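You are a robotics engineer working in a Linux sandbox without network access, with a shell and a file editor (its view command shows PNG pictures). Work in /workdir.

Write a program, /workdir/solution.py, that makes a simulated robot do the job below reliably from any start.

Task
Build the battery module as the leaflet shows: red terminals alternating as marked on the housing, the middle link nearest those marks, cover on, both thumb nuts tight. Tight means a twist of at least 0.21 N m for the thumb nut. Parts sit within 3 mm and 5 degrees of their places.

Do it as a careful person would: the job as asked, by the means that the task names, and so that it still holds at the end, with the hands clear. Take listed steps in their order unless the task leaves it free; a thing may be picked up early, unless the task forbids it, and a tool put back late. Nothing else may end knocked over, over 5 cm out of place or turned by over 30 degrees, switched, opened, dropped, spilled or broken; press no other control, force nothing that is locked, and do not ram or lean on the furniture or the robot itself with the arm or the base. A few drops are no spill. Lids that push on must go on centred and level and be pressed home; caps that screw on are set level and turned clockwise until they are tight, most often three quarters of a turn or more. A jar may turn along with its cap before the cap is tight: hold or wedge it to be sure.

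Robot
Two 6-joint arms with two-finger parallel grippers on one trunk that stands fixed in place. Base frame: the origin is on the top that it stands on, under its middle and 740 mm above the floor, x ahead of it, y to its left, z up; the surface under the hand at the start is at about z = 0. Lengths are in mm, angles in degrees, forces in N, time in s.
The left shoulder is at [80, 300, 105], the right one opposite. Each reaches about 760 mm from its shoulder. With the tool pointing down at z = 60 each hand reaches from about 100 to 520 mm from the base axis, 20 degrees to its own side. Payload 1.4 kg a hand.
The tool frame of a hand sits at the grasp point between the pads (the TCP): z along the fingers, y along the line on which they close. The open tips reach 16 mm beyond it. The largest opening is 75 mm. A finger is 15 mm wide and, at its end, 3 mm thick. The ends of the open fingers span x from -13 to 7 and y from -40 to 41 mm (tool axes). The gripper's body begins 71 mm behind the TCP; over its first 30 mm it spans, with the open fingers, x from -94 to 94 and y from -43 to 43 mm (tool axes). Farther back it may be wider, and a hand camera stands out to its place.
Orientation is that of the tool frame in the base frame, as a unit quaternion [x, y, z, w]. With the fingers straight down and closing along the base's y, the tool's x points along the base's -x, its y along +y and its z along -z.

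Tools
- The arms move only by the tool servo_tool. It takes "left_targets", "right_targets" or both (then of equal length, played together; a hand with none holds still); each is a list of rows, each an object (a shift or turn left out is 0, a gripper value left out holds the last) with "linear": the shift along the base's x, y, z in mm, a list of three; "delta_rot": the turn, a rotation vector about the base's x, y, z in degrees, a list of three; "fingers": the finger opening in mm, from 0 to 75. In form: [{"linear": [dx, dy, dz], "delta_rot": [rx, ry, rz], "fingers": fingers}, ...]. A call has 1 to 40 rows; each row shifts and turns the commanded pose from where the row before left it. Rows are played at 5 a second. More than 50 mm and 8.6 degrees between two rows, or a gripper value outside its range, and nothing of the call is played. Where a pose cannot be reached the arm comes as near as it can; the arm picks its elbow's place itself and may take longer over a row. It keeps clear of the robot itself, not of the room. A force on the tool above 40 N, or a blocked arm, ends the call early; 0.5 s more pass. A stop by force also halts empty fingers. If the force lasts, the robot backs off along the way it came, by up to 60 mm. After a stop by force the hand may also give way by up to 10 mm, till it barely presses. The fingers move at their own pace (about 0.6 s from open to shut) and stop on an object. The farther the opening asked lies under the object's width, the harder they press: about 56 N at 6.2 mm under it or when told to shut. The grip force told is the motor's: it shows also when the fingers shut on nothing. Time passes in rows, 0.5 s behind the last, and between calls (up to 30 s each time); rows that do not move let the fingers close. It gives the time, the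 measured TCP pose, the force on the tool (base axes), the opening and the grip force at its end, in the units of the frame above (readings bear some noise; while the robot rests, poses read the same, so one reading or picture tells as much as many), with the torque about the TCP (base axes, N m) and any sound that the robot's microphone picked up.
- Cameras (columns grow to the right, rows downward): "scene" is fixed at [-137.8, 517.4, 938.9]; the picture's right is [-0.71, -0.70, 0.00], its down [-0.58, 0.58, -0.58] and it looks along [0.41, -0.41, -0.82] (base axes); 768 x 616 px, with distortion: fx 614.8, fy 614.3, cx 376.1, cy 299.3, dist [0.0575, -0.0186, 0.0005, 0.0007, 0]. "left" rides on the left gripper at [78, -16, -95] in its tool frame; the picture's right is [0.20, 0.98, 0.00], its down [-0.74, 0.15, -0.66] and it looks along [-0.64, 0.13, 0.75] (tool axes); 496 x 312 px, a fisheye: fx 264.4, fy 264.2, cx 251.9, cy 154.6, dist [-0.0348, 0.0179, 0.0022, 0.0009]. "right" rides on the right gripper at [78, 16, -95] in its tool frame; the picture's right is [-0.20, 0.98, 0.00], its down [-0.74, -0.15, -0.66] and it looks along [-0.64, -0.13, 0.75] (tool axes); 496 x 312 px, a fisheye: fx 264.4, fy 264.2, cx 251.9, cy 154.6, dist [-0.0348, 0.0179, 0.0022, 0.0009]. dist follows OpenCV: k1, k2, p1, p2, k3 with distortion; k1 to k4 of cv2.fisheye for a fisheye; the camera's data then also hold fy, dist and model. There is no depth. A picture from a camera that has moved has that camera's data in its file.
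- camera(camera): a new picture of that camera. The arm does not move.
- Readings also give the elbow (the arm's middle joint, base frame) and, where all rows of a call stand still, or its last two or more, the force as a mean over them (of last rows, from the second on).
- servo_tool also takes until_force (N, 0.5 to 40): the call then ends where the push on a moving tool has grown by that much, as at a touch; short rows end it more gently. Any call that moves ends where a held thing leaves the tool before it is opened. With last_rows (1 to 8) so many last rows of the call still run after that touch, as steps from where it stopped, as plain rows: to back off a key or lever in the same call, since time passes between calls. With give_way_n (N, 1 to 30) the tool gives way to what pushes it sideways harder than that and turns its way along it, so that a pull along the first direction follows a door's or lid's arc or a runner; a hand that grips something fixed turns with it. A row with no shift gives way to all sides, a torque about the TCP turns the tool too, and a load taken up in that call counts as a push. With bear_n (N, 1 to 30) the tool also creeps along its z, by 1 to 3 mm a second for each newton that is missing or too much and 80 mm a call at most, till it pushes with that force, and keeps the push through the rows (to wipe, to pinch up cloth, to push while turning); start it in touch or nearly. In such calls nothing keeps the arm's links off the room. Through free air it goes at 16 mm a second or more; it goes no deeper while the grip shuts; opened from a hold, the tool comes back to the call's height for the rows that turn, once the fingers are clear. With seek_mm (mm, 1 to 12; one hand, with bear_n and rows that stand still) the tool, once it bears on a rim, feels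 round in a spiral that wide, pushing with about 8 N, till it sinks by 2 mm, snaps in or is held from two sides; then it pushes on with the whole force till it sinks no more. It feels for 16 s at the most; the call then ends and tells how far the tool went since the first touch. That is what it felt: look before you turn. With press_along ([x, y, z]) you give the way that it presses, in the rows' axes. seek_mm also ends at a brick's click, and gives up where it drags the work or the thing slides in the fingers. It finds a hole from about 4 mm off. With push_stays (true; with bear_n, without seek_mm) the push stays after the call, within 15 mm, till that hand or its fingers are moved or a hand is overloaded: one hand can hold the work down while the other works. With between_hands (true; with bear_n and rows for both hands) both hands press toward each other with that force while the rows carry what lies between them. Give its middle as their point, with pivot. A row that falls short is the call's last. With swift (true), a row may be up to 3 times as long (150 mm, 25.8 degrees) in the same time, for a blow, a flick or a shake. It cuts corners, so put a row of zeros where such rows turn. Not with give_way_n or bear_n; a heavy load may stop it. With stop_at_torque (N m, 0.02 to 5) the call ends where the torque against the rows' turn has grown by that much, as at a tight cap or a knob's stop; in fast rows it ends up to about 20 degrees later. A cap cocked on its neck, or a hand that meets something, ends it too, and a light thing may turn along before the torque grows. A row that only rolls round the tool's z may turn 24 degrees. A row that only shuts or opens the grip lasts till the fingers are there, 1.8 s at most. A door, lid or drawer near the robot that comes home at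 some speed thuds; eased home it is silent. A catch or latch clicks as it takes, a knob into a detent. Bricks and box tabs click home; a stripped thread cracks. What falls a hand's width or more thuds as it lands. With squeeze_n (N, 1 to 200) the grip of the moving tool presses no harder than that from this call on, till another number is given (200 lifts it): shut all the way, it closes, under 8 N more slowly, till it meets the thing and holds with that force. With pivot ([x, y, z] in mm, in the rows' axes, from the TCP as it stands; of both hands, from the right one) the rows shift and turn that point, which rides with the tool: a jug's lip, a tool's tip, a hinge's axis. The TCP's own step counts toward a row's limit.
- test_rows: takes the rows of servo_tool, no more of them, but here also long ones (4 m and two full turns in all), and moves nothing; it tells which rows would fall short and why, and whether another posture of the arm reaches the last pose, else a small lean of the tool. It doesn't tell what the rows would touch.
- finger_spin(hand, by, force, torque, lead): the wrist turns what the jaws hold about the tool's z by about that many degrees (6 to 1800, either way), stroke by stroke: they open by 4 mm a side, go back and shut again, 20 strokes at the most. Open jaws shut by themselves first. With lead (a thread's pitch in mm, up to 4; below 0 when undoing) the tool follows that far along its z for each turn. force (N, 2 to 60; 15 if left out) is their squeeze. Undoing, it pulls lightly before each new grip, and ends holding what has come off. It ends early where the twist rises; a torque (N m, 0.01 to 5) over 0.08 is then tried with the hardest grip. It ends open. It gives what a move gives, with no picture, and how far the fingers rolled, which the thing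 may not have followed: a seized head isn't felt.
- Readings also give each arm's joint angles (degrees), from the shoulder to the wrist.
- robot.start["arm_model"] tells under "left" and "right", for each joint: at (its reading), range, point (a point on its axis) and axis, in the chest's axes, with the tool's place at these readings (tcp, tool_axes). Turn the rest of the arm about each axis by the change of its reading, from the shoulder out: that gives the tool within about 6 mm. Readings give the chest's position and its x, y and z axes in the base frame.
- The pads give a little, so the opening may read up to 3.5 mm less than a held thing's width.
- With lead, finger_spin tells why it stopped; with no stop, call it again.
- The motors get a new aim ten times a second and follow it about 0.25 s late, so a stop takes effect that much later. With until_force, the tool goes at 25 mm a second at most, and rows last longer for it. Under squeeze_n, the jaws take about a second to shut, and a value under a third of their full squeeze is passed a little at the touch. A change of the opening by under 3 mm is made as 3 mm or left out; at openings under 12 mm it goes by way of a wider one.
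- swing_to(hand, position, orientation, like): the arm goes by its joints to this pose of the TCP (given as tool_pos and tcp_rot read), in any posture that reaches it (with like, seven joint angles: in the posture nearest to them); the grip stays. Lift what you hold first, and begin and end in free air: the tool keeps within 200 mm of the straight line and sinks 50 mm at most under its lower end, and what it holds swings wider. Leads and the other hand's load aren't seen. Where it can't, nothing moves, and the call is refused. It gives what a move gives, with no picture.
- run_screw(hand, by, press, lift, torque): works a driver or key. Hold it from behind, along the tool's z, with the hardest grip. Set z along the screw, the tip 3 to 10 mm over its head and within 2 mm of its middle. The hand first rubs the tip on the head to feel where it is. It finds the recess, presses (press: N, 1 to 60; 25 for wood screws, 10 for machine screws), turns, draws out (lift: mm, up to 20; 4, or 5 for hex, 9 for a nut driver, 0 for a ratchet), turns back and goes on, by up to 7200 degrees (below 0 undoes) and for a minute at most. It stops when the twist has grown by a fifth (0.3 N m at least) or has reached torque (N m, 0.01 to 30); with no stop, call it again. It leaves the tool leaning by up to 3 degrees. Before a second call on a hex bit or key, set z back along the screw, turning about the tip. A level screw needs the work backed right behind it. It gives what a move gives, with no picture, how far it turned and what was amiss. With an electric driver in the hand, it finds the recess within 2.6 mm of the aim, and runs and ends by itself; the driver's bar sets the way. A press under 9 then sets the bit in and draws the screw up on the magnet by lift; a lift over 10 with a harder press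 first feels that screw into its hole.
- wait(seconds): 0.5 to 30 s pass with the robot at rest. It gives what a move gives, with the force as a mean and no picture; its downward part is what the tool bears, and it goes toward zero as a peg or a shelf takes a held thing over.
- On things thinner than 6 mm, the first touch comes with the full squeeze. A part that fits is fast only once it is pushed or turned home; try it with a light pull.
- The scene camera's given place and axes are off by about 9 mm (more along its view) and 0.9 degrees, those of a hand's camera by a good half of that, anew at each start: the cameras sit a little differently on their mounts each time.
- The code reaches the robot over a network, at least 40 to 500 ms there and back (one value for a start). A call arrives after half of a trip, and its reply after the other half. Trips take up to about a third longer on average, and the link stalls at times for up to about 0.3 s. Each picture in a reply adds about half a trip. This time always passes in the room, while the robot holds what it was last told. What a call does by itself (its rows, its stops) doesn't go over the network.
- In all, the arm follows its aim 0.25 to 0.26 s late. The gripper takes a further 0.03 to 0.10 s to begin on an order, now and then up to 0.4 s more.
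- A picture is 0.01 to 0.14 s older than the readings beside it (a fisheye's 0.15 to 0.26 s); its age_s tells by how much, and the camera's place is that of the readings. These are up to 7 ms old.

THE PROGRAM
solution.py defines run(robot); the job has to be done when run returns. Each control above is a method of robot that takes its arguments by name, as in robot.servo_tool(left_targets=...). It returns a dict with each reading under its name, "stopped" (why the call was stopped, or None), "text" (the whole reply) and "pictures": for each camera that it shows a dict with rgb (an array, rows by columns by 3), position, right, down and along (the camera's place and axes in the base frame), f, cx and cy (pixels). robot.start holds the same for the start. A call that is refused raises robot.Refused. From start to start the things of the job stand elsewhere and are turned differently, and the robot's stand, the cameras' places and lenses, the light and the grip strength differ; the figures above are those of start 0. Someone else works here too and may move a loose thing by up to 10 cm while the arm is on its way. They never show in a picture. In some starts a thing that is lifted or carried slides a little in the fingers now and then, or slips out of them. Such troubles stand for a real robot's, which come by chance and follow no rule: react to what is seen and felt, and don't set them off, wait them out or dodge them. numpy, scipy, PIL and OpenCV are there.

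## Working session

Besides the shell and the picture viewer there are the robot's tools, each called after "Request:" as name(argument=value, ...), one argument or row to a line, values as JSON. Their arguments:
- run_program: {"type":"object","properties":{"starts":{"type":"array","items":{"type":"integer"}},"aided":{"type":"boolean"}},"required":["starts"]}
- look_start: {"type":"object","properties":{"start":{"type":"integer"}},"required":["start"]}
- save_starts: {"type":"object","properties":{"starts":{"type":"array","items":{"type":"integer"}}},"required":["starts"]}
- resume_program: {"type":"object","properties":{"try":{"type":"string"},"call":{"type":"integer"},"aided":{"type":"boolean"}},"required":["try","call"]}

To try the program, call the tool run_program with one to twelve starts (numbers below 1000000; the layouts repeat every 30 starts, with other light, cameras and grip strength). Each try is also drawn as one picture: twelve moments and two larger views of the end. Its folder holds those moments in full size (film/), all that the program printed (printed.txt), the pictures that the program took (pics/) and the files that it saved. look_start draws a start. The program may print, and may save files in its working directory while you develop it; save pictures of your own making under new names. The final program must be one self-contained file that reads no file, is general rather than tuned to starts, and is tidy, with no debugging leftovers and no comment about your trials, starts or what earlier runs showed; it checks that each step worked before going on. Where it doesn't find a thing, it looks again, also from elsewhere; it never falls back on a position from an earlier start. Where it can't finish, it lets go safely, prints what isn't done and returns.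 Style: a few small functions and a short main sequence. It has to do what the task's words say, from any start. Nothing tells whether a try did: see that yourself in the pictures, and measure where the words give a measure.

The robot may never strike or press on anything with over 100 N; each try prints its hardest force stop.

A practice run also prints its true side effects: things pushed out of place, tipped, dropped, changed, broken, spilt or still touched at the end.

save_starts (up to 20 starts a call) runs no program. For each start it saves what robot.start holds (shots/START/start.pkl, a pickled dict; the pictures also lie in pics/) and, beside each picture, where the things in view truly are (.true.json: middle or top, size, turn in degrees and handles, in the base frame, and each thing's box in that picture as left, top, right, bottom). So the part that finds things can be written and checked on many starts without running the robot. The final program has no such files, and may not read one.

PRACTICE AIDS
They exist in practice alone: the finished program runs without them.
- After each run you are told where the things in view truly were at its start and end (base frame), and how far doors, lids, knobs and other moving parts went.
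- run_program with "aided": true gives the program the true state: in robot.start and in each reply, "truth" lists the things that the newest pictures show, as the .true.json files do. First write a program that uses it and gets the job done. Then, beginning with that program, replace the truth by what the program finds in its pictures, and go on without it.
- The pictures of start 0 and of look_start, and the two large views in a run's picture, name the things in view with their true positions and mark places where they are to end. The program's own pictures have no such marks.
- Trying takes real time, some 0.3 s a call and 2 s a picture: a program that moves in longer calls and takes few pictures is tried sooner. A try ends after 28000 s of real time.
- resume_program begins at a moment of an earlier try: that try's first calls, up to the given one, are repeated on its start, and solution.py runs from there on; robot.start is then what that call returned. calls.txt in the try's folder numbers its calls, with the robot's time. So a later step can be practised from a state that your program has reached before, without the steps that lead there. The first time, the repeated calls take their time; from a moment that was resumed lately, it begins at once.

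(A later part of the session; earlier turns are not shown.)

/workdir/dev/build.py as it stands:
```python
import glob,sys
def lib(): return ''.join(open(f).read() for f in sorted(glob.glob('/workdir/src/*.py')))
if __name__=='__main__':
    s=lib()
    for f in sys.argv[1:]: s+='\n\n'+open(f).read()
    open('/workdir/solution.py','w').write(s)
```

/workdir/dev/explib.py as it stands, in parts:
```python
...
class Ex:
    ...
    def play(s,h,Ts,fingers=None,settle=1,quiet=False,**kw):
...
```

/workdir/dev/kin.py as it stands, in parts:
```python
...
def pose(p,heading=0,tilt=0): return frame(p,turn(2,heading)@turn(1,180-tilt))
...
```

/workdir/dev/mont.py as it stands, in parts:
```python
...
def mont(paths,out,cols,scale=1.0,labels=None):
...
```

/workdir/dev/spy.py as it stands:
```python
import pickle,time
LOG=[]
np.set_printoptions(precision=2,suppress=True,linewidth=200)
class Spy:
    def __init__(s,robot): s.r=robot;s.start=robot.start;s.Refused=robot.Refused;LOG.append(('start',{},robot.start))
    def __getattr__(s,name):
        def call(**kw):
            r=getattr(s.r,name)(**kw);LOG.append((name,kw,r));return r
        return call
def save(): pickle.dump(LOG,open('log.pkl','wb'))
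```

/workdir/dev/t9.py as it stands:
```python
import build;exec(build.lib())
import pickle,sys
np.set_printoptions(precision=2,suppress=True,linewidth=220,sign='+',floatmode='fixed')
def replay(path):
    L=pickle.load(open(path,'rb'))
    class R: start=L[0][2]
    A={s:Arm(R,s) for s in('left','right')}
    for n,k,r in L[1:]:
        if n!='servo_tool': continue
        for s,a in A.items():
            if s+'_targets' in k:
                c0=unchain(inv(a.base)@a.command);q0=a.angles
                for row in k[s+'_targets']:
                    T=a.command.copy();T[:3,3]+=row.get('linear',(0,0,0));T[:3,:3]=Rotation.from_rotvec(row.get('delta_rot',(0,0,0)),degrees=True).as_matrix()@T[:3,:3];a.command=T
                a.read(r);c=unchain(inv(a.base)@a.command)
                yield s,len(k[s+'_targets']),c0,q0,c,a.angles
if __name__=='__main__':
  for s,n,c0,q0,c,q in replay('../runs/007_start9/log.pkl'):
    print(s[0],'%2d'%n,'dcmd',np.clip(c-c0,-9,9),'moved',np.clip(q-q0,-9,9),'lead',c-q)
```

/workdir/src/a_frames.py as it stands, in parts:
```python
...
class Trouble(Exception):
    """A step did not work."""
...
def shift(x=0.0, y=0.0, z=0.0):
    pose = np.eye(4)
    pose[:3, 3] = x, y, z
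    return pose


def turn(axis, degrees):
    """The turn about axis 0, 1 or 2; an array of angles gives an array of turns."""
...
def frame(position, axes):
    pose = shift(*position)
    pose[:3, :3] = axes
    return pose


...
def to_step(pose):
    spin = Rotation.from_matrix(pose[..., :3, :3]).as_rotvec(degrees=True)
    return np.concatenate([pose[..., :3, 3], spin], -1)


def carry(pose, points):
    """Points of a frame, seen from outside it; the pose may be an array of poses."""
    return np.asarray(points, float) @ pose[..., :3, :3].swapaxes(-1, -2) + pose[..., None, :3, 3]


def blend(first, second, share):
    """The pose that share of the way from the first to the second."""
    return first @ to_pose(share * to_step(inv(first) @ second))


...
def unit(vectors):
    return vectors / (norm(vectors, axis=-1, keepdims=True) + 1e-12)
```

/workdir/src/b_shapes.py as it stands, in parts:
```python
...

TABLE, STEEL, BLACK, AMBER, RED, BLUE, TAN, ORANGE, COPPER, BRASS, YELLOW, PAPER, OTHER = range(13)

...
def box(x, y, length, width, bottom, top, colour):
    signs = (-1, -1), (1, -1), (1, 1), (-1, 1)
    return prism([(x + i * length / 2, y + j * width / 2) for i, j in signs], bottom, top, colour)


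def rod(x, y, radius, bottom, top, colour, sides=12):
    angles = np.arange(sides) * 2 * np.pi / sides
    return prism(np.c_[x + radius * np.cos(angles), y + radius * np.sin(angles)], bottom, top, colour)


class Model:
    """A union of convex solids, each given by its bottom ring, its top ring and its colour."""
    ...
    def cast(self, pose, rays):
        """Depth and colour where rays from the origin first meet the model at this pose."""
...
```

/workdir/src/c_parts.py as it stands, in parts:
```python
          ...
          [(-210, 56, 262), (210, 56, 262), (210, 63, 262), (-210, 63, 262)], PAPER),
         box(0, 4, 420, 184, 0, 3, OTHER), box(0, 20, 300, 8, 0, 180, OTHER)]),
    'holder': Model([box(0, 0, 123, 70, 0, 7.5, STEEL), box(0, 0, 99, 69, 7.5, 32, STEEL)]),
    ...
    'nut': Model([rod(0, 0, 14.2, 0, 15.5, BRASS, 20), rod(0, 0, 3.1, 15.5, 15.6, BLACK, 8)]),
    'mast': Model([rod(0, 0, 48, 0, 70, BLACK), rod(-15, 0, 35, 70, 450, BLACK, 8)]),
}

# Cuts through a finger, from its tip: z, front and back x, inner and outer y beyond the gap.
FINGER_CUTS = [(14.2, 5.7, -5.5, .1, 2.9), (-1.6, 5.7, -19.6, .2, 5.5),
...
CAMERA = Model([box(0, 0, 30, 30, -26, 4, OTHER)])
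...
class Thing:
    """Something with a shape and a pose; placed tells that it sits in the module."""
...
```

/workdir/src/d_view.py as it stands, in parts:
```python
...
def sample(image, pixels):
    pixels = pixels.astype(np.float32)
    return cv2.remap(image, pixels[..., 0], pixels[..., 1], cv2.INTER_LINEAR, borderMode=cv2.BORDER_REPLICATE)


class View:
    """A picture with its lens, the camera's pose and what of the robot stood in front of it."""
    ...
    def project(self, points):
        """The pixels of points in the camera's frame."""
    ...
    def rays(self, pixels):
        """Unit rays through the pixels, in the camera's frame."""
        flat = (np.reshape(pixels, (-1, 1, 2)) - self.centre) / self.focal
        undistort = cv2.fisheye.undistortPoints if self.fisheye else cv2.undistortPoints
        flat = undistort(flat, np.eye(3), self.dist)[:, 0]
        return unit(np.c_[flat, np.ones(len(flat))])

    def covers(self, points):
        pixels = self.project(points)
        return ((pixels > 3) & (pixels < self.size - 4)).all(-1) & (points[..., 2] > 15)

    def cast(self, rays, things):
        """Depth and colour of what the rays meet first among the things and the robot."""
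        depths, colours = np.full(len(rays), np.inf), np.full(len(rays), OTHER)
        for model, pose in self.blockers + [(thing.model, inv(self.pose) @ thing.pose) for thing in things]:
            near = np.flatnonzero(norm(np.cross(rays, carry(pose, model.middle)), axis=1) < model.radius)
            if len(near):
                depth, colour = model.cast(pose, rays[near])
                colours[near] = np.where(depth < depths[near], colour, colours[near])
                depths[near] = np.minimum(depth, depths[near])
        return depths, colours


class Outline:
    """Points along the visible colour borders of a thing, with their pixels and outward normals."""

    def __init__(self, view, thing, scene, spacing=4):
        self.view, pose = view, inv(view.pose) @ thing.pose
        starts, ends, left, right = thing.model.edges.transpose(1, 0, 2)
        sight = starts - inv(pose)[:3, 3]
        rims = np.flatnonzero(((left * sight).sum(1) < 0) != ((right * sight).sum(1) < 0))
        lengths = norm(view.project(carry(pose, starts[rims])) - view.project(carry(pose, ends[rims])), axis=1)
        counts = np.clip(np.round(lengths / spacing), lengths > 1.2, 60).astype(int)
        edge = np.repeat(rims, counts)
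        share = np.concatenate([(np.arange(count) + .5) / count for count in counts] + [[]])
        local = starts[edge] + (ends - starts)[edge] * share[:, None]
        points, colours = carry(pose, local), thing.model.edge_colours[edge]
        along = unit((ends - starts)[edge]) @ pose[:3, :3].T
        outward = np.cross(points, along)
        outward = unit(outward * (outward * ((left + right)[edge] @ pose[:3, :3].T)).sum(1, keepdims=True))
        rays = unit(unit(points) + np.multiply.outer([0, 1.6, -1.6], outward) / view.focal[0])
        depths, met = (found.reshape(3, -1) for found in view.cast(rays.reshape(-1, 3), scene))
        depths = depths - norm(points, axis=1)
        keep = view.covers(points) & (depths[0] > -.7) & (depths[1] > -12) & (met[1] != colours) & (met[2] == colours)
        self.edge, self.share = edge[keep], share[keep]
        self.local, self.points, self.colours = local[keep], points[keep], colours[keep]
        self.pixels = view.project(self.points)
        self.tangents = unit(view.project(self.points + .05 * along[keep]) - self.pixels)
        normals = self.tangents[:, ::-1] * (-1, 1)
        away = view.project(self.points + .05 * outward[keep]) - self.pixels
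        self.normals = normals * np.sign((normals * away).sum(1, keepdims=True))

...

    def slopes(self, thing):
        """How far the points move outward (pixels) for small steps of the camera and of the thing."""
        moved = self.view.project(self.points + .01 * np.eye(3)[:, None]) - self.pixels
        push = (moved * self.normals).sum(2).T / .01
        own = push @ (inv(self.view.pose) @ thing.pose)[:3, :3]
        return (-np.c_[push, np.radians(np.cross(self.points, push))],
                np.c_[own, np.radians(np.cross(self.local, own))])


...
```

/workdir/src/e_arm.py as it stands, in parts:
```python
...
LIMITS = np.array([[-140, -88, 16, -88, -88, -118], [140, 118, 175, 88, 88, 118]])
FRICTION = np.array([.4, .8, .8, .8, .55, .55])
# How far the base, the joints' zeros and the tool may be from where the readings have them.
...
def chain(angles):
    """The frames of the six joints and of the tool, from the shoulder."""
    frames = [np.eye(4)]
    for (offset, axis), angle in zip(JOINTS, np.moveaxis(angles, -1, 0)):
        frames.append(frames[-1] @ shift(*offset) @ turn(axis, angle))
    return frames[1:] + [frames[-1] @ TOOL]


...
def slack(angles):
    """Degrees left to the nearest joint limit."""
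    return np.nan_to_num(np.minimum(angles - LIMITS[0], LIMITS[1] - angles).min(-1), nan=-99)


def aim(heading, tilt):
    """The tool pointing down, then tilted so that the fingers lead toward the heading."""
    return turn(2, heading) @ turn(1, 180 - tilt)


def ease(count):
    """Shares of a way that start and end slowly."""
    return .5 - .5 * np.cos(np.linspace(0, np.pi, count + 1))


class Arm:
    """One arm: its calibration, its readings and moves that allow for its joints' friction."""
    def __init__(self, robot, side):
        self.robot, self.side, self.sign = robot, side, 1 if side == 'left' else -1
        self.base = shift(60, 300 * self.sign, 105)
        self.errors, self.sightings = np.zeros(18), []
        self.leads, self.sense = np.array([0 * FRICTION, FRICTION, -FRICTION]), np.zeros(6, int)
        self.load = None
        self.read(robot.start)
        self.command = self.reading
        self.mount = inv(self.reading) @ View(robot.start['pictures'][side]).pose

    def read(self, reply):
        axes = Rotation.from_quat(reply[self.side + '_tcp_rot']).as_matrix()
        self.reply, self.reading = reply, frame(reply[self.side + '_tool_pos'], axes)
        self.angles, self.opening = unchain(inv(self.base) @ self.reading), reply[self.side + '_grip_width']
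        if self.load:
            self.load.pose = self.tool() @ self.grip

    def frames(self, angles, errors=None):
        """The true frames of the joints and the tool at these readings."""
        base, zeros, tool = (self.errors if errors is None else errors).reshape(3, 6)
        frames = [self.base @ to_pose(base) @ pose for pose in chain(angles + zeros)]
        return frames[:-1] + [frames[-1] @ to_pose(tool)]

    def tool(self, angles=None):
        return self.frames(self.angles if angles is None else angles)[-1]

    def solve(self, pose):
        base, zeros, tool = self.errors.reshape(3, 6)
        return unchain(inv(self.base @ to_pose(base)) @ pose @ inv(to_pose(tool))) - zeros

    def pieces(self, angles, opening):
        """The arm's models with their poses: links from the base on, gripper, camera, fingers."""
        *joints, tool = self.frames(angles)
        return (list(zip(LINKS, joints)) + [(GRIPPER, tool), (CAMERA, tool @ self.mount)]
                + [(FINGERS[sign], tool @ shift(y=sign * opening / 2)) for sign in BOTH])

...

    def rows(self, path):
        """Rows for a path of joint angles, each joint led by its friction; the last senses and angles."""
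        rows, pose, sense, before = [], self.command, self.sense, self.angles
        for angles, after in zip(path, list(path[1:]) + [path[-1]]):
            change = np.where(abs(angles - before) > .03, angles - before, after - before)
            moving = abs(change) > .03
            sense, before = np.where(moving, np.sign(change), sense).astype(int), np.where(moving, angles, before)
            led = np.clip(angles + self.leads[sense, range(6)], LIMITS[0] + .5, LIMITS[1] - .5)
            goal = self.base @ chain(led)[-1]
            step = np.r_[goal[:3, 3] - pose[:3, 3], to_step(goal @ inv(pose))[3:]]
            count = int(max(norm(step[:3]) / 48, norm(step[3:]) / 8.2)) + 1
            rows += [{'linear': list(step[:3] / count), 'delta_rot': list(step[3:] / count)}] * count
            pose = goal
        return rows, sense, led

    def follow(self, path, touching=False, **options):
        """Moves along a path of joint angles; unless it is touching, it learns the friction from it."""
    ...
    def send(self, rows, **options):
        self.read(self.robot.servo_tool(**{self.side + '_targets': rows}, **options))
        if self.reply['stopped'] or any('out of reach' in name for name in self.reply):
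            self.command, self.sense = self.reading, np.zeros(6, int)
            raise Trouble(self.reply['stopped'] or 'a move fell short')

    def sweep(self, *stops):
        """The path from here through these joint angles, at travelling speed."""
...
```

```bash
cd /workdir/src; python3 - <<'E'
s=open('e_arm.py').read()
old=s[s.index("    def read(self, reply):"):s.index("    def frames(self")]
new='''    def read(self, reply):
        """Takes the joint readings, sharpened by the finer reading of the tool's place."""
        joints = np.delete(reply[self.side + '_joint angles'], 2) - np.array([0, 0, 0, 0, 90, 0])
        joints[[0, 4, 5]] *= -self.sign
        places = (self.base @ chain(joints + np.vstack([np.zeros(6), .1 * np.eye(6)]))[-1])[:, :3, 3]
        slopes, miss = (places[1:] - places[0]) / .1, reply[self.side + '_tool_pos'] - places[0]
        self.angles = joints + np.linalg.solve(slopes @ slopes.T + 10 * np.eye(6), slopes @ miss)
        self.reply, self.reading = reply, self.base @ chain(self.angles)[-1]
        self.opening = reply[self.side + '_grip_width']
        if self.load:
            self.load.pose = self.tool() @ self.grip

'''
open('e_arm.py','w').write(s.replace(old,new))
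E
cd ../dev; cat > t11.py <<'E'
from t9 import *
L=pickle.load(open('../runs/007_start9/log.pkl','rb'))
class R: start=L[0][2]
for s in('left','right'):
    a=Arm(R,s);E=[]
    for n,k,r in L:
        if n=='servo_tool':
            a.read(r);j=np.delete(r[s+'_joint angles'],2)-np.array([0,0,0,0,90,0]);j[[0,4,5]]*=-a.sign
            E.append(np.r_[a.angles-j,a.reading[:3,3]-r[s+'_tool_pos'],to_step(inv(a.reading)@frame(r[s+'_tool_pos'],Rotation.from_quat(r[s+'_tcp_rot']).as_matrix()))[3:]])
    print(np.mean(E,0),np.std(E,0))
E
python3 t11.py
cat > x2.py <<'E'
def run(robot):
    robot=Spy(robot);t0=time.time();rng=np.random.default_rng(0)
    a=Arm(robot,'left')
    def raw(qs,still=0):
        rows=[]
        for q in qs:
            g=a.base@chain(q)[-1];st=np.r_[g[:3,3]-a.command[:3,3],to_step(g@inv(a.command))[3:]];a.command=g
            n=int(max(norm(st[:3])/48,norm(st[3:])/8.2))+1
            rows+=[{'linear':list(st[:3]/n),'delta_rot':list(st[3:]/n)}]*n
        a.send(rows+[{}]*still)
    LAG=np.array([.5,1.05,-1,.75,.7,.6])
    try:
        a.follow(a.sweep(a.angles-(0,15,0,0,0,0)))
        for p in ((430,200,190),(300,300,200)):
          q0=a.solve(shift(*p)@aim(0,30));a.follow(a.sweep(q0))
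          for hi,lo,n,per in ((1.7,.5,24,1),(1.7,.5,12,1),(2.2,.6,16,1),(1.5,.5,10,2)):
            E=[];X=[]
            for k in range(7):
              q=q0+rng.uniform(-.5,.5,6);amp=np.linspace(hi,lo,n)[:,None]*LAG
              raw([q+x*(-1)**(i+k) for i,x in enumerate(amp) for _ in range(per)]+[q]);E.append(a.angles-q);X.append(a.tool()[:3,3]-a.tool(q)[:3,3])
            print(p[0],hi,lo,n,per,np.mean(E,0),np.std(E,0),np.std(X,0))
    finally:
        save();print('real',time.time()-t0)
E
python3 build.py spy.py x2.py
```

```text
[+0.00 -0.01 -0.01 -0.00 -0.00 -0.00 -0.00 -0.01 -0.02 +0.00 +0.01 -0.02] [+0.01 +0.02 +0.02 +0.02 +0.01 +0.00 +0.05 +0.05 +0.04 +0.03 +0.05 +0.07]
[+0.00 -0.01 -0.00 +0.01 -0.00 +0.00 -0.00 -0.02 -0.01 +0.02 -0.04 +0.00] [+0.02 +0.02 +0.02 +0.03 +0.01 +0.00 +0.04 +0.06 +0.05 +0.04 +0.06 +0.05]
```

Request:
run_program(
  starts=[13,16],
)

```text
start 13: the program ran to its end; ended at 257 s after 59 calls; force stops 0; side effects: none; picture: runs/009_start13/film.png
truly, at the start (base frame, mm): small cell middle [486.0, 40.0, 54.0], turned 96.0 degrees; small cell middle [426.0, 130.0, 54.0], turned 147.0 degrees; small cell middle [179.0, 72.0, 54.0], turned -103.0 degrees; small cell middle [469.0, 260.0, 54.0], turned -32.0 degrees; cell separator middle [409.0, -328.0, 55.0], turned -76.0 degrees; cell link middle [254.0, -326.0, 9.0], turned 103.0 degrees; cell separator middle [419.0, -369.0, 55.0], turned -76.0 degrees; cell link middle [272.0, -406.0, 9.0], turned -103.0 degrees; cell separator middle [430.0, -409.0, 55.0], turned -76.0 degrees; cell link middle [175.0, -437.0, 9.0], turned 166.0 degrees; module cover middle [143.0, -107.0, 13.0], turned -84.0 degrees; thumb nut middle [260.0, 92.0, 8.0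], turned -93.0 degrees; thumb nut middle [282.0, -76.0, 8.0], turned 178.0 degrees; slotted holder middle [419.0, -369.0, 17.0], turned -76.0 degrees; module housing middle [373.0, -100.0, 77.0], turned -90.0 degrees; leaflet middle [647.0, -59.0, 133.0], turned -89.0 degrees
truly, at the end (base frame, mm): small cell middle [486.0, 40.0, 54.0], turned 96.0 degrees; small cell middle [426.0, 130.0, 54.0], turned 147.0 degrees; small cell middle [179.0, 72.0, 54.0], turned -103.0 degrees; small cell middle [469.0, 260.0, 54.0], turned -32.0 degrees; cell separator middle [409.0, -328.0, 55.0], turned -76.0 degrees; cell link middle [254.0, -326.0, 9.0], turned 103.0 degrees; cell separator middle [419.0, -369.0, 55.0], turned -76.0 degrees; cell link middle [272.0, -406.0, 9.0], turned -103.0 degrees; cell separator middle [430.0, -409.0, 55.0], turned -76.0 degrees; cell link middle [175.0, -437.0, 9.0], turned 166.0 degrees; module cover middle [143.0, -107.0, 13.0], turned -84.0 degrees; thumb nut middle [260.0, 92.0, 8.0], turned -93.0 degrees; thumb nut middle [282.0, -76.0, 8.0], turned 178.0 degrees; slotted holder middle [419.0, -369.0, 17.0], turned -76.0 degrees; module housing middle [373.0, -100.0, 77.0], turned -90.0 degrees; leaflet middle [647.0, -59.0, 133.0], turned -89.0 degrees
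430 1.7 0.5 24 1 [ 0.12  0.23  0.22 -0.04  0.2   0.01] [0.08 0.2  0.15 0.2  0.06 0.11] [0.7  0.5  1.68]
430 1.7 0.5 12 1 [ 0.07  0.09  0.39 -0.18  0.21 -0.12] [0.04 0.32 0.23 0.19 0.2  0.11] [0.85 0.9  2.88]
430 2.2 0.6 16 1 [ 0.11  0.11  0.5  -0.28  0.28 -0.03] [0.08 0.15 0.15 0.03 0.16 0.09] [0.5  0.53 0.73]
430 1.5 0.5 10 2 [ 0.11  0.07  0.41 -0.2   0.33  0.  ] [0.06 0.12 0.18 0.13 0.08 0.06] [0.41 0.5  0.89]
300 1.7 0.5 24 1 [ 0.15  0.05  0.33 -0.16  0.25 -0.02] [0.12 0.07 0.18 0.06 0.21 0.11] [0.46 0.38 1.17]
300 1.7 0.5 12 1 [ 0.06  0.15  0.29 -0.16  0.27 -0.04] [0.14 0.19 0.23 0.15 0.13 0.1 ] [0.87 0.68 0.81]
300 2.2 0.6 16 1 [ 0.05  0.15  0.09 -0.03  0.21 -0.01] [0.13 0.1  0.11 0.07 0.12 0.14] [0.44 0.35 0.92]
300 1.5 0.5 10 2 [-0.03  0.1   0.17 -0.04  0.2  -0.06] [0.11 0.12 0.15 0.08 0.05 0.09] [0.37 0.4  0.78]
real 142.33637237548828

start 16: the program ran to its end; ended at 259 s after 59 calls; force stops 0; side effects: none; picture: runs/009_start16/film.png
truly, at the start (base frame, mm): small cell middle [490.0, 86.0, 54.0], turned -63.0 degrees; small cell middle [456.0, 346.0, 54.0], turned 128.0 degrees; small cell middle [348.0, 326.0, 54.0], turned -138.0 degrees; small cell middle [227.0, 390.0, 54.0], turned 116.0 degrees; cell separator middle [418.0, -116.0, 55.0], turned -61.0 degrees; cell link middle [153.0, 6.0, 9.0], turned 83.0 degrees; cell separator middle [439.0, -153.0, 55.0], turned -61.0 degrees; cell link middle [269.0, -76.0, 9.0], turned 53.0 degrees; cell separator middle [459.0, -190.0, 55.0], turned -61.0 degrees; cell link middle [181.0, -197.0, 9.0], turned 76.0 degrees; module cover middle [155.0, 125.0, 13.0], turned 164.0 degrees; thumb nut middle [202.0, 308.0, 8.0], turned -14.0 degrees; thumb nut middle [244.0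, 17.0, 8.0], turned -176.0 degrees; slotted holder middle [439.0, -153.0, 17.0], turned -61.0 degrees; module housing middle [373.0, 100.0, 77.0], turned -90.0 degrees; leaflet middle [642.0, 100.0, 133.0], turned -90.0 degrees
truly, at the end (base frame, mm): small cell middle [490.0, 86.0, 54.0], turned -63.0 degrees; small cell middle [456.0, 346.0, 54.0], turned 128.0 degrees; small cell middle [348.0, 326.0, 54.0], turned -138.0 degrees; small cell middle [227.0, 390.0, 54.0], turned 116.0 degrees; cell separator middle [418.0, -116.0, 55.0], turned -61.0 degrees; cell link middle [153.0, 6.0, 9.0], turned 83.0 degrees; cell separator middle [439.0, -153.0, 55.0], turned -61.0 degrees; cell link middle [269.0, -76.0, 9.0], turned 53.0 degrees; cell separator middle [459.0, -190.0, 55.0], turned -61.0 degrees; cell link middle [181.0, -197.0, 9.0], turned 76.0 degrees; module cover middle [155.0, 125.0, 13.0], turned 164.0 degrees; thumb nut middle [202.0, 308.0, 8.0], turned -14.0 degrees; thumb nut middle [244.0, 17.0, 8.0], turned -176.0 degrees; slotted holder middle [439.0, -153.0, 17.0], turned -61.0 degrees; module housing middle [373.0, 100.0, 77.0], turned -90.0 degrees; leaflet middle [642.0, 100.0, 133.0], turned -90.0 degrees
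430 1.7 0.5 24 1 [ 0.03  0.21  0.16 -0.    0.12  0.04] [0.13 0.26 0.19 0.19 0.14 0.15] [1.07 0.86 2.19]
430 1.7 0.5 12 1 [ 0.01  0.16  0.27 -0.09  0.13 -0.05] [0.07 0.25 0.2  0.16 0.22 0.17] [0.88 1.22 1.79]
430 2.2 0.6 16 1 [ 0.06  0.06  0.52 -0.34  0.22 -0.  ] [0.09 0.12 0.13 0.15 0.14 0.13] [0.39 0.48 0.88]
430 1.5 0.5 10 2 [ 0.09  0.08  0.39 -0.29  0.27 -0.03] [0.08 0.19 0.15 0.14 0.06 0.1 ] [0.56 0.41 1.23]
300 1.7 0.5 24 1 [ 0.04  0.09  0.25 -0.03  0.15  0.04] [0.12 0.06 0.16 0.12 0.21 0.2 ] [0.51 0.48 0.87]
300 1.7 0.5 12 1 [-0.02  0.13  0.19 -0.15  0.09  0.03] [0.08 0.08 0.18 0.16 0.14 0.14] [0.67 0.6  0.86]
300 2.2 0.6 16 1 [-0.    0.15  0.09  0.04  0.16 -0.05] [0.09 0.06 0.16 0.18 0.1  0.1 ] [0.6  0.32 0.69]
300 1.5 0.5 10 2 [-0.07  0.08  0.26 -0.07  0.06 -0.07] [0.1  0.12 0.11 0.14 0.06 0.11] [0.39 0.42 0.51]
real 140.90888333320618
```

```bash
cd /workdir/src; python3 - <<'E'
s=open('e_arm.py').read()
i=s.index("    def rows(self, path):")
s=s[:i]+'''    def play(self, path, **options):
        """Commands these joint angles, one row each, or more where a row would be too long."""
        rows = []
        for goal in self.base @ chain(np.clip(path + self.bias, LIMITS[0] + .5, LIMITS[1] - .5))[-1]:
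            step = np.r_[goal[:3, 3] - self.command[:3, 3], to_step(goal @ inv(self.command))[3:]]
            count = int(max(norm(step[:3]) / 48, norm(step[3:]) / 8.2)) + 1
            rows += [{'linear': list(step[:3] / count), 'delta_rot': list(step[3:] / count)}] * count
            self.command = goal
        for first in range(0, len(rows), 40):
            self.send(rows[first:first + 40], **options)

    def send(self, rows, **options):
        reply = self.robot.servo_tool(**{self.side + '_targets': rows}, **options)
        self.read(reply)
        self.other.read(reply)
        if reply['stopped'] or any('out of reach' in name for name in reply):
            self.command = self.reading
            raise Trouble(reply['stopped'] or 'a move fell short')

    def follow(self, path, shake=0, touching=False, **options):
        """Moves along a path of joint angles, each joint led by its friction.

        A fading shake of that many rows at the end frees the joints, so that they rest where they
        are told. Unless the tool is touching something, what is then missing is learnt as sag.
        """
        path = np.array(path)
        if slack(path).min() < 0:
            raise Trouble('a move is out of reach')
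        speeds = np.gradient(path, axis=0)
        speeds *= np.ptp(path, axis=0).max() / (abs(speeds).max(1, keepdims=True) + 1e-9)
        led = path + FRICTION * np.clip(speeds / .3, -1, 1)
        waves = np.linspace(2.1, .7, shake) * (-1) ** np.arange(shake)
        rest = path[-1] + np.outer(np.r_[waves, 0], FRICTION * (1, 1, -1, 1, 1, 1)) if shake else led[-1]
        self.play(np.vstack([led, rest]), **options)
        if not touching:
            self.bias += (.7 if shake else .5) * np.clip(path[-1] - self.angles, -3, 3)

    def sweep(self, *stops):
        """The path from here through these joint angles, at travelling speed."""
        corners = np.array([self.angles, *stops])
        moves = norm(np.diff(self.tool(corners)[:, :3, 3], axis=0), axis=1) / 42
        turns = abs(np.diff(corners, axis=0)).max(1) / 8
        times = np.r_[0, np.cumsum(np.maximum(moves, turns) + 1e-6)]
        moments = ease(int(times[-1] * 1.3) + 2) * times[-1]
        return np.column_stack([np.interp(moments, times, column) for column in corners.T])

    def line(self, goal, pace=10):
        """The path that takes the tool straight to the goal, by about that many mm a row."""
        start = self.tool()
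        step = to_step(inv(start) @ goal)
        count = int(max(norm(step[:3]) / pace, norm(step[3:]) / 4)) + 1
        return np.array([self.solve(blend(start, goal, share)) for share in ease(count)])

    def settle(self, goal, within=1.2):
        """Goes straight to the goal and corrects till the tool is there."""
        for _ in range(4):
            self.follow(self.line(goal), shake=12)
            miss = to_step(inv(goal) @ self.tool())
            if norm(miss[:3]) < within and norm(miss[3:]) < within / 2:
                break

    def set_fingers(self, opening, squeeze=200):
        self.send([{'fingers': opening}, {}], squeeze_n=squeeze)


'''
s=s.replace("FRICTION = np.array([.4, .8, .8, .8, .55, .55])","FRICTION = np.array([.42, .85, .9, .68, .6, .52])")
s=s.replace("""        self.leads, self.sense = np.array([0 * FRICTION, FRICTION, -FRICTION]), np.zeros(6, int)
        self.load = None
""","""        self.bias, self.load, self.grip, self.other = np.zeros(6), None, None, None
""")
open('e_arm.py','w').write(s)
s=open('b_shapes.py').read()
s=s.replace("TABLE, STEEL, BLACK, AMBER, RED, BLUE, TAN, ORANGE, COPPER, BRASS, YELLOW, PAPER, OTHER = range(13)","# OTHER stands for any colour; BULK is for rough shapes, whose outlines are not fitted.\nTABLE, STEEL, BLACK, AMBER, RED, BLUE, TAN, ORANGE, COPPER, BRASS, YELLOW, PAPER, OTHER, BULK = range(14)")
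open('b_shapes.py','w').write(s)
s=open('c_parts.py').read()
i=s.index('# Cuts through');s=s[:i]+s[i:].replace('OTHER','BULK')
s=s.replace("box(0, 4, 420, 184, 0, 3, OTHER), box(0, 20, 300, 8, 0, 180, OTHER)","box(0, 4, 420, 184, 0, 3, BULK), box(0, 20, 300, 8, 0, 180, BULK)")
s=s.replace("Model([rod(0, 0, 48, 0, 70, BLACK), rod(-15, 0, 35, 70, 450, BLACK, 8)]),","Model([rod(0, 0, 50, 0, 70, BULK), rod(0, 0, 28, 70, 650, BULK, 8)]),\n    'wall': Model([box(0, 100, 2000, 200, 0, 900, BULK)]),")
open('c_parts.py','w').write(s)
s=open('d_view.py').read()
s=s.replace("np.full(len(rays), np.inf), np.full(len(rays), OTHER)","np.full(len(rays), np.inf), np.full(len(rays), TABLE)")
s=s.replace("""        keep = view.covers(points) & (depths[0] > -.7) & (depths[1] > -12) & (met[1] != colours) & (met[2] == colours)
""","""        keep = view.covers(points) & (depths[0] > -.7) & (depths[1] > -12) & (colours != BULK)
        keep &= (met[1] != colours) & (met[2] == colours) & ((met[1] != BULK) | (depths[1] > 20))
""")
s=s.replace('''        return depths, colours


class Outline''','''        return depths, colours

    def sees(self, points, things):
        """The pixels of points in the room, and whether the view of each is free."""
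        points = carry(inv(self.pose), points)
        pixels = self.project(points)
        grid = np.stack(np.meshgrid(*(np.arange(0, side + 6, 6.) for side in self.size)), -1)
        depths = self.cast(self.rays(grid), things)[0].reshape(grid.shape[:2])
        depths = cv2.erode(np.minimum(depths, 1e4).astype(np.float32), np.ones((3, 3)))
        return pixels, self.covers(points) & (sample(depths, pixels / 6) > norm(points, axis=-1) - 10)


class Outline''')
s=s.replace('''    def slopes(self, thing):''','''    def contrast(self, pose):
        """For an array of poses of the thing: how many points have its colour inside and not outside."""
        pixels, total = self.view.project(carry(inv(self.view.pose) @ pose, self.local)), np.zeros(len(pose))
        for colour, step in itertools.product(set(self.colours), (-3.5, -1.5, 1.5, 3.5)):
            spots = (pixels + step * self.normals)[:, self.colours == colour]
            total -= np.sign(step) * sample(self.view.maps[colour], spots).sum(1) * (.15 if colour == STEEL else .5)
        return total

    def slopes(self, thing):''')
s+='''def scan(views, thing, scene, reach, turns, count=13):
    """Shifts and turns the thing on the bench to where its colours show best; returns that score."""
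    steps = np.linspace(-reach, reach, count)
    shifts = np.array([shift(x, y) for x in steps for y in steps])
    start, best = thing.pose, (-np.inf, None)
    for angle in turns:
        thing.pose = frame(start[:3, 3], (turn(2, angle) @ start)[:3, :3])
        poses = shifts @ thing.pose
        scores = sum(Outline(view, thing, scene + [thing], 5).contrast(poses) for view in views)
        best = max(best, (scores.max(), poses[scores.argmax()]), key=lambda pair: pair[0])
    thing.pose = best[1]
    return best[0]


def swivel(view, thing, scene, reach=6):
    """Turns a camera whose aim is only roughly known till the thing's colours show best."""
    steps = np.linspace(-reach, reach, 25)
    sight = unit((inv(view.pose) @ thing.pose)[:3, 3])
    across = unit(np.cross(sight, (0, 1, 0)))
    spins = np.array(list(itertools.product(steps, steps, steps[2::5]))) @ [across, np.cross(sight, across), sight]
    cameras = np.tile(view.pose, (len(spins), 1, 1))
    cameras[:, :3, :3] = view.pose[:3, :3] @ Rotation.from_rotvec(spins, degrees=True).as_matrix()
    scores = Outline(view, thing, scene, 7).contrast(view.pose @ inv(cameras) @ thing.pose)
    view.pose = cameras[scores.argmax()]


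'''
open('d_view.py','w').write(s)
E
cd ../dev; cat > dv.py <<'E'
import build;exec(build.lib())
import pickle,sys,time,json
from mont import mont
from lay import things as truth
np.set_printoptions(precision=2,suppress=True,linewidth=220)
KIND={'small cell':'cell','cell link':'link','thumb nut':'nut','cell separator':'separator','module cover':'cover','slotted holder':'holder','module housing':'housing','leaflet':'leaflet'}
def tpose(t): return shift(*t['centre'][:2],0 if 'hous' in t['name'] else t['foot_top_z'][0])@turn(2,t['yaw'])
def true_things(i): return [Thing(KIND[t['name']],tpose(t)) for t in truth(i%30)]
def draw(view,things,scene=None,k=2,gamma=.7):
    im=cv2.resize((np.clip(view.image[...,::-1],0,1)**gamma*255).astype(np.uint8),None,fx=k,fy=k,interpolation=cv2.INTER_CUBIC)
    for th in things:
        o=Outline(view,th,scene or things)
        for u,t in zip(o.pixels,o.tangents):
            p=(u+.5)*k-.5
            cv2.line(im,tuple(((p-t*k*.8)*16).astype(int)),tuple(((p+t*k*.8)*16).astype(int)),(255,0,255),1,cv2.LINE_AA,4)
    return im[::-1,::-1].copy() if view.fisheye else im
def load(path):
    L=pickle.load(open(path,'rb'))
    class R: start=L[0][2]
    A={s:Arm(R,s) for s in('left','right')};V=[]
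    for n,k,r in L[1:]:
        if n=='camera':
            v=View(r['pictures'][k['camera']]);v.arm=a=A.get(k['camera']);v.state=[(x.angles,x.opening) for x in A.values()]
            if a: v.angles=a.angles;v.pose=a.tool()@a.mount
            v.blockers=[(m,inv(v.pose)@p) for x in A.values() for m,p in x.pieces(x.angles,x.opening) if not(x is a and m is CAMERA)]
            V.append(v)
        elif 'clock' in r:
            for a in A.values(): a.read(r)
    return list(A.values()),V
E
cat > t12.py <<'E'
from dv import *
A,V=load('../runs/007_start%s/log.pkl'%sys.argv[1])
mont([draw(v,[t for t in true_things(int(sys.argv[1])) if t.kind=='housing'],k=.95 if v.fisheye else .48) for v in V],'a.png',4)
E
python3 t12.py 6
```

```text
(no output)
```

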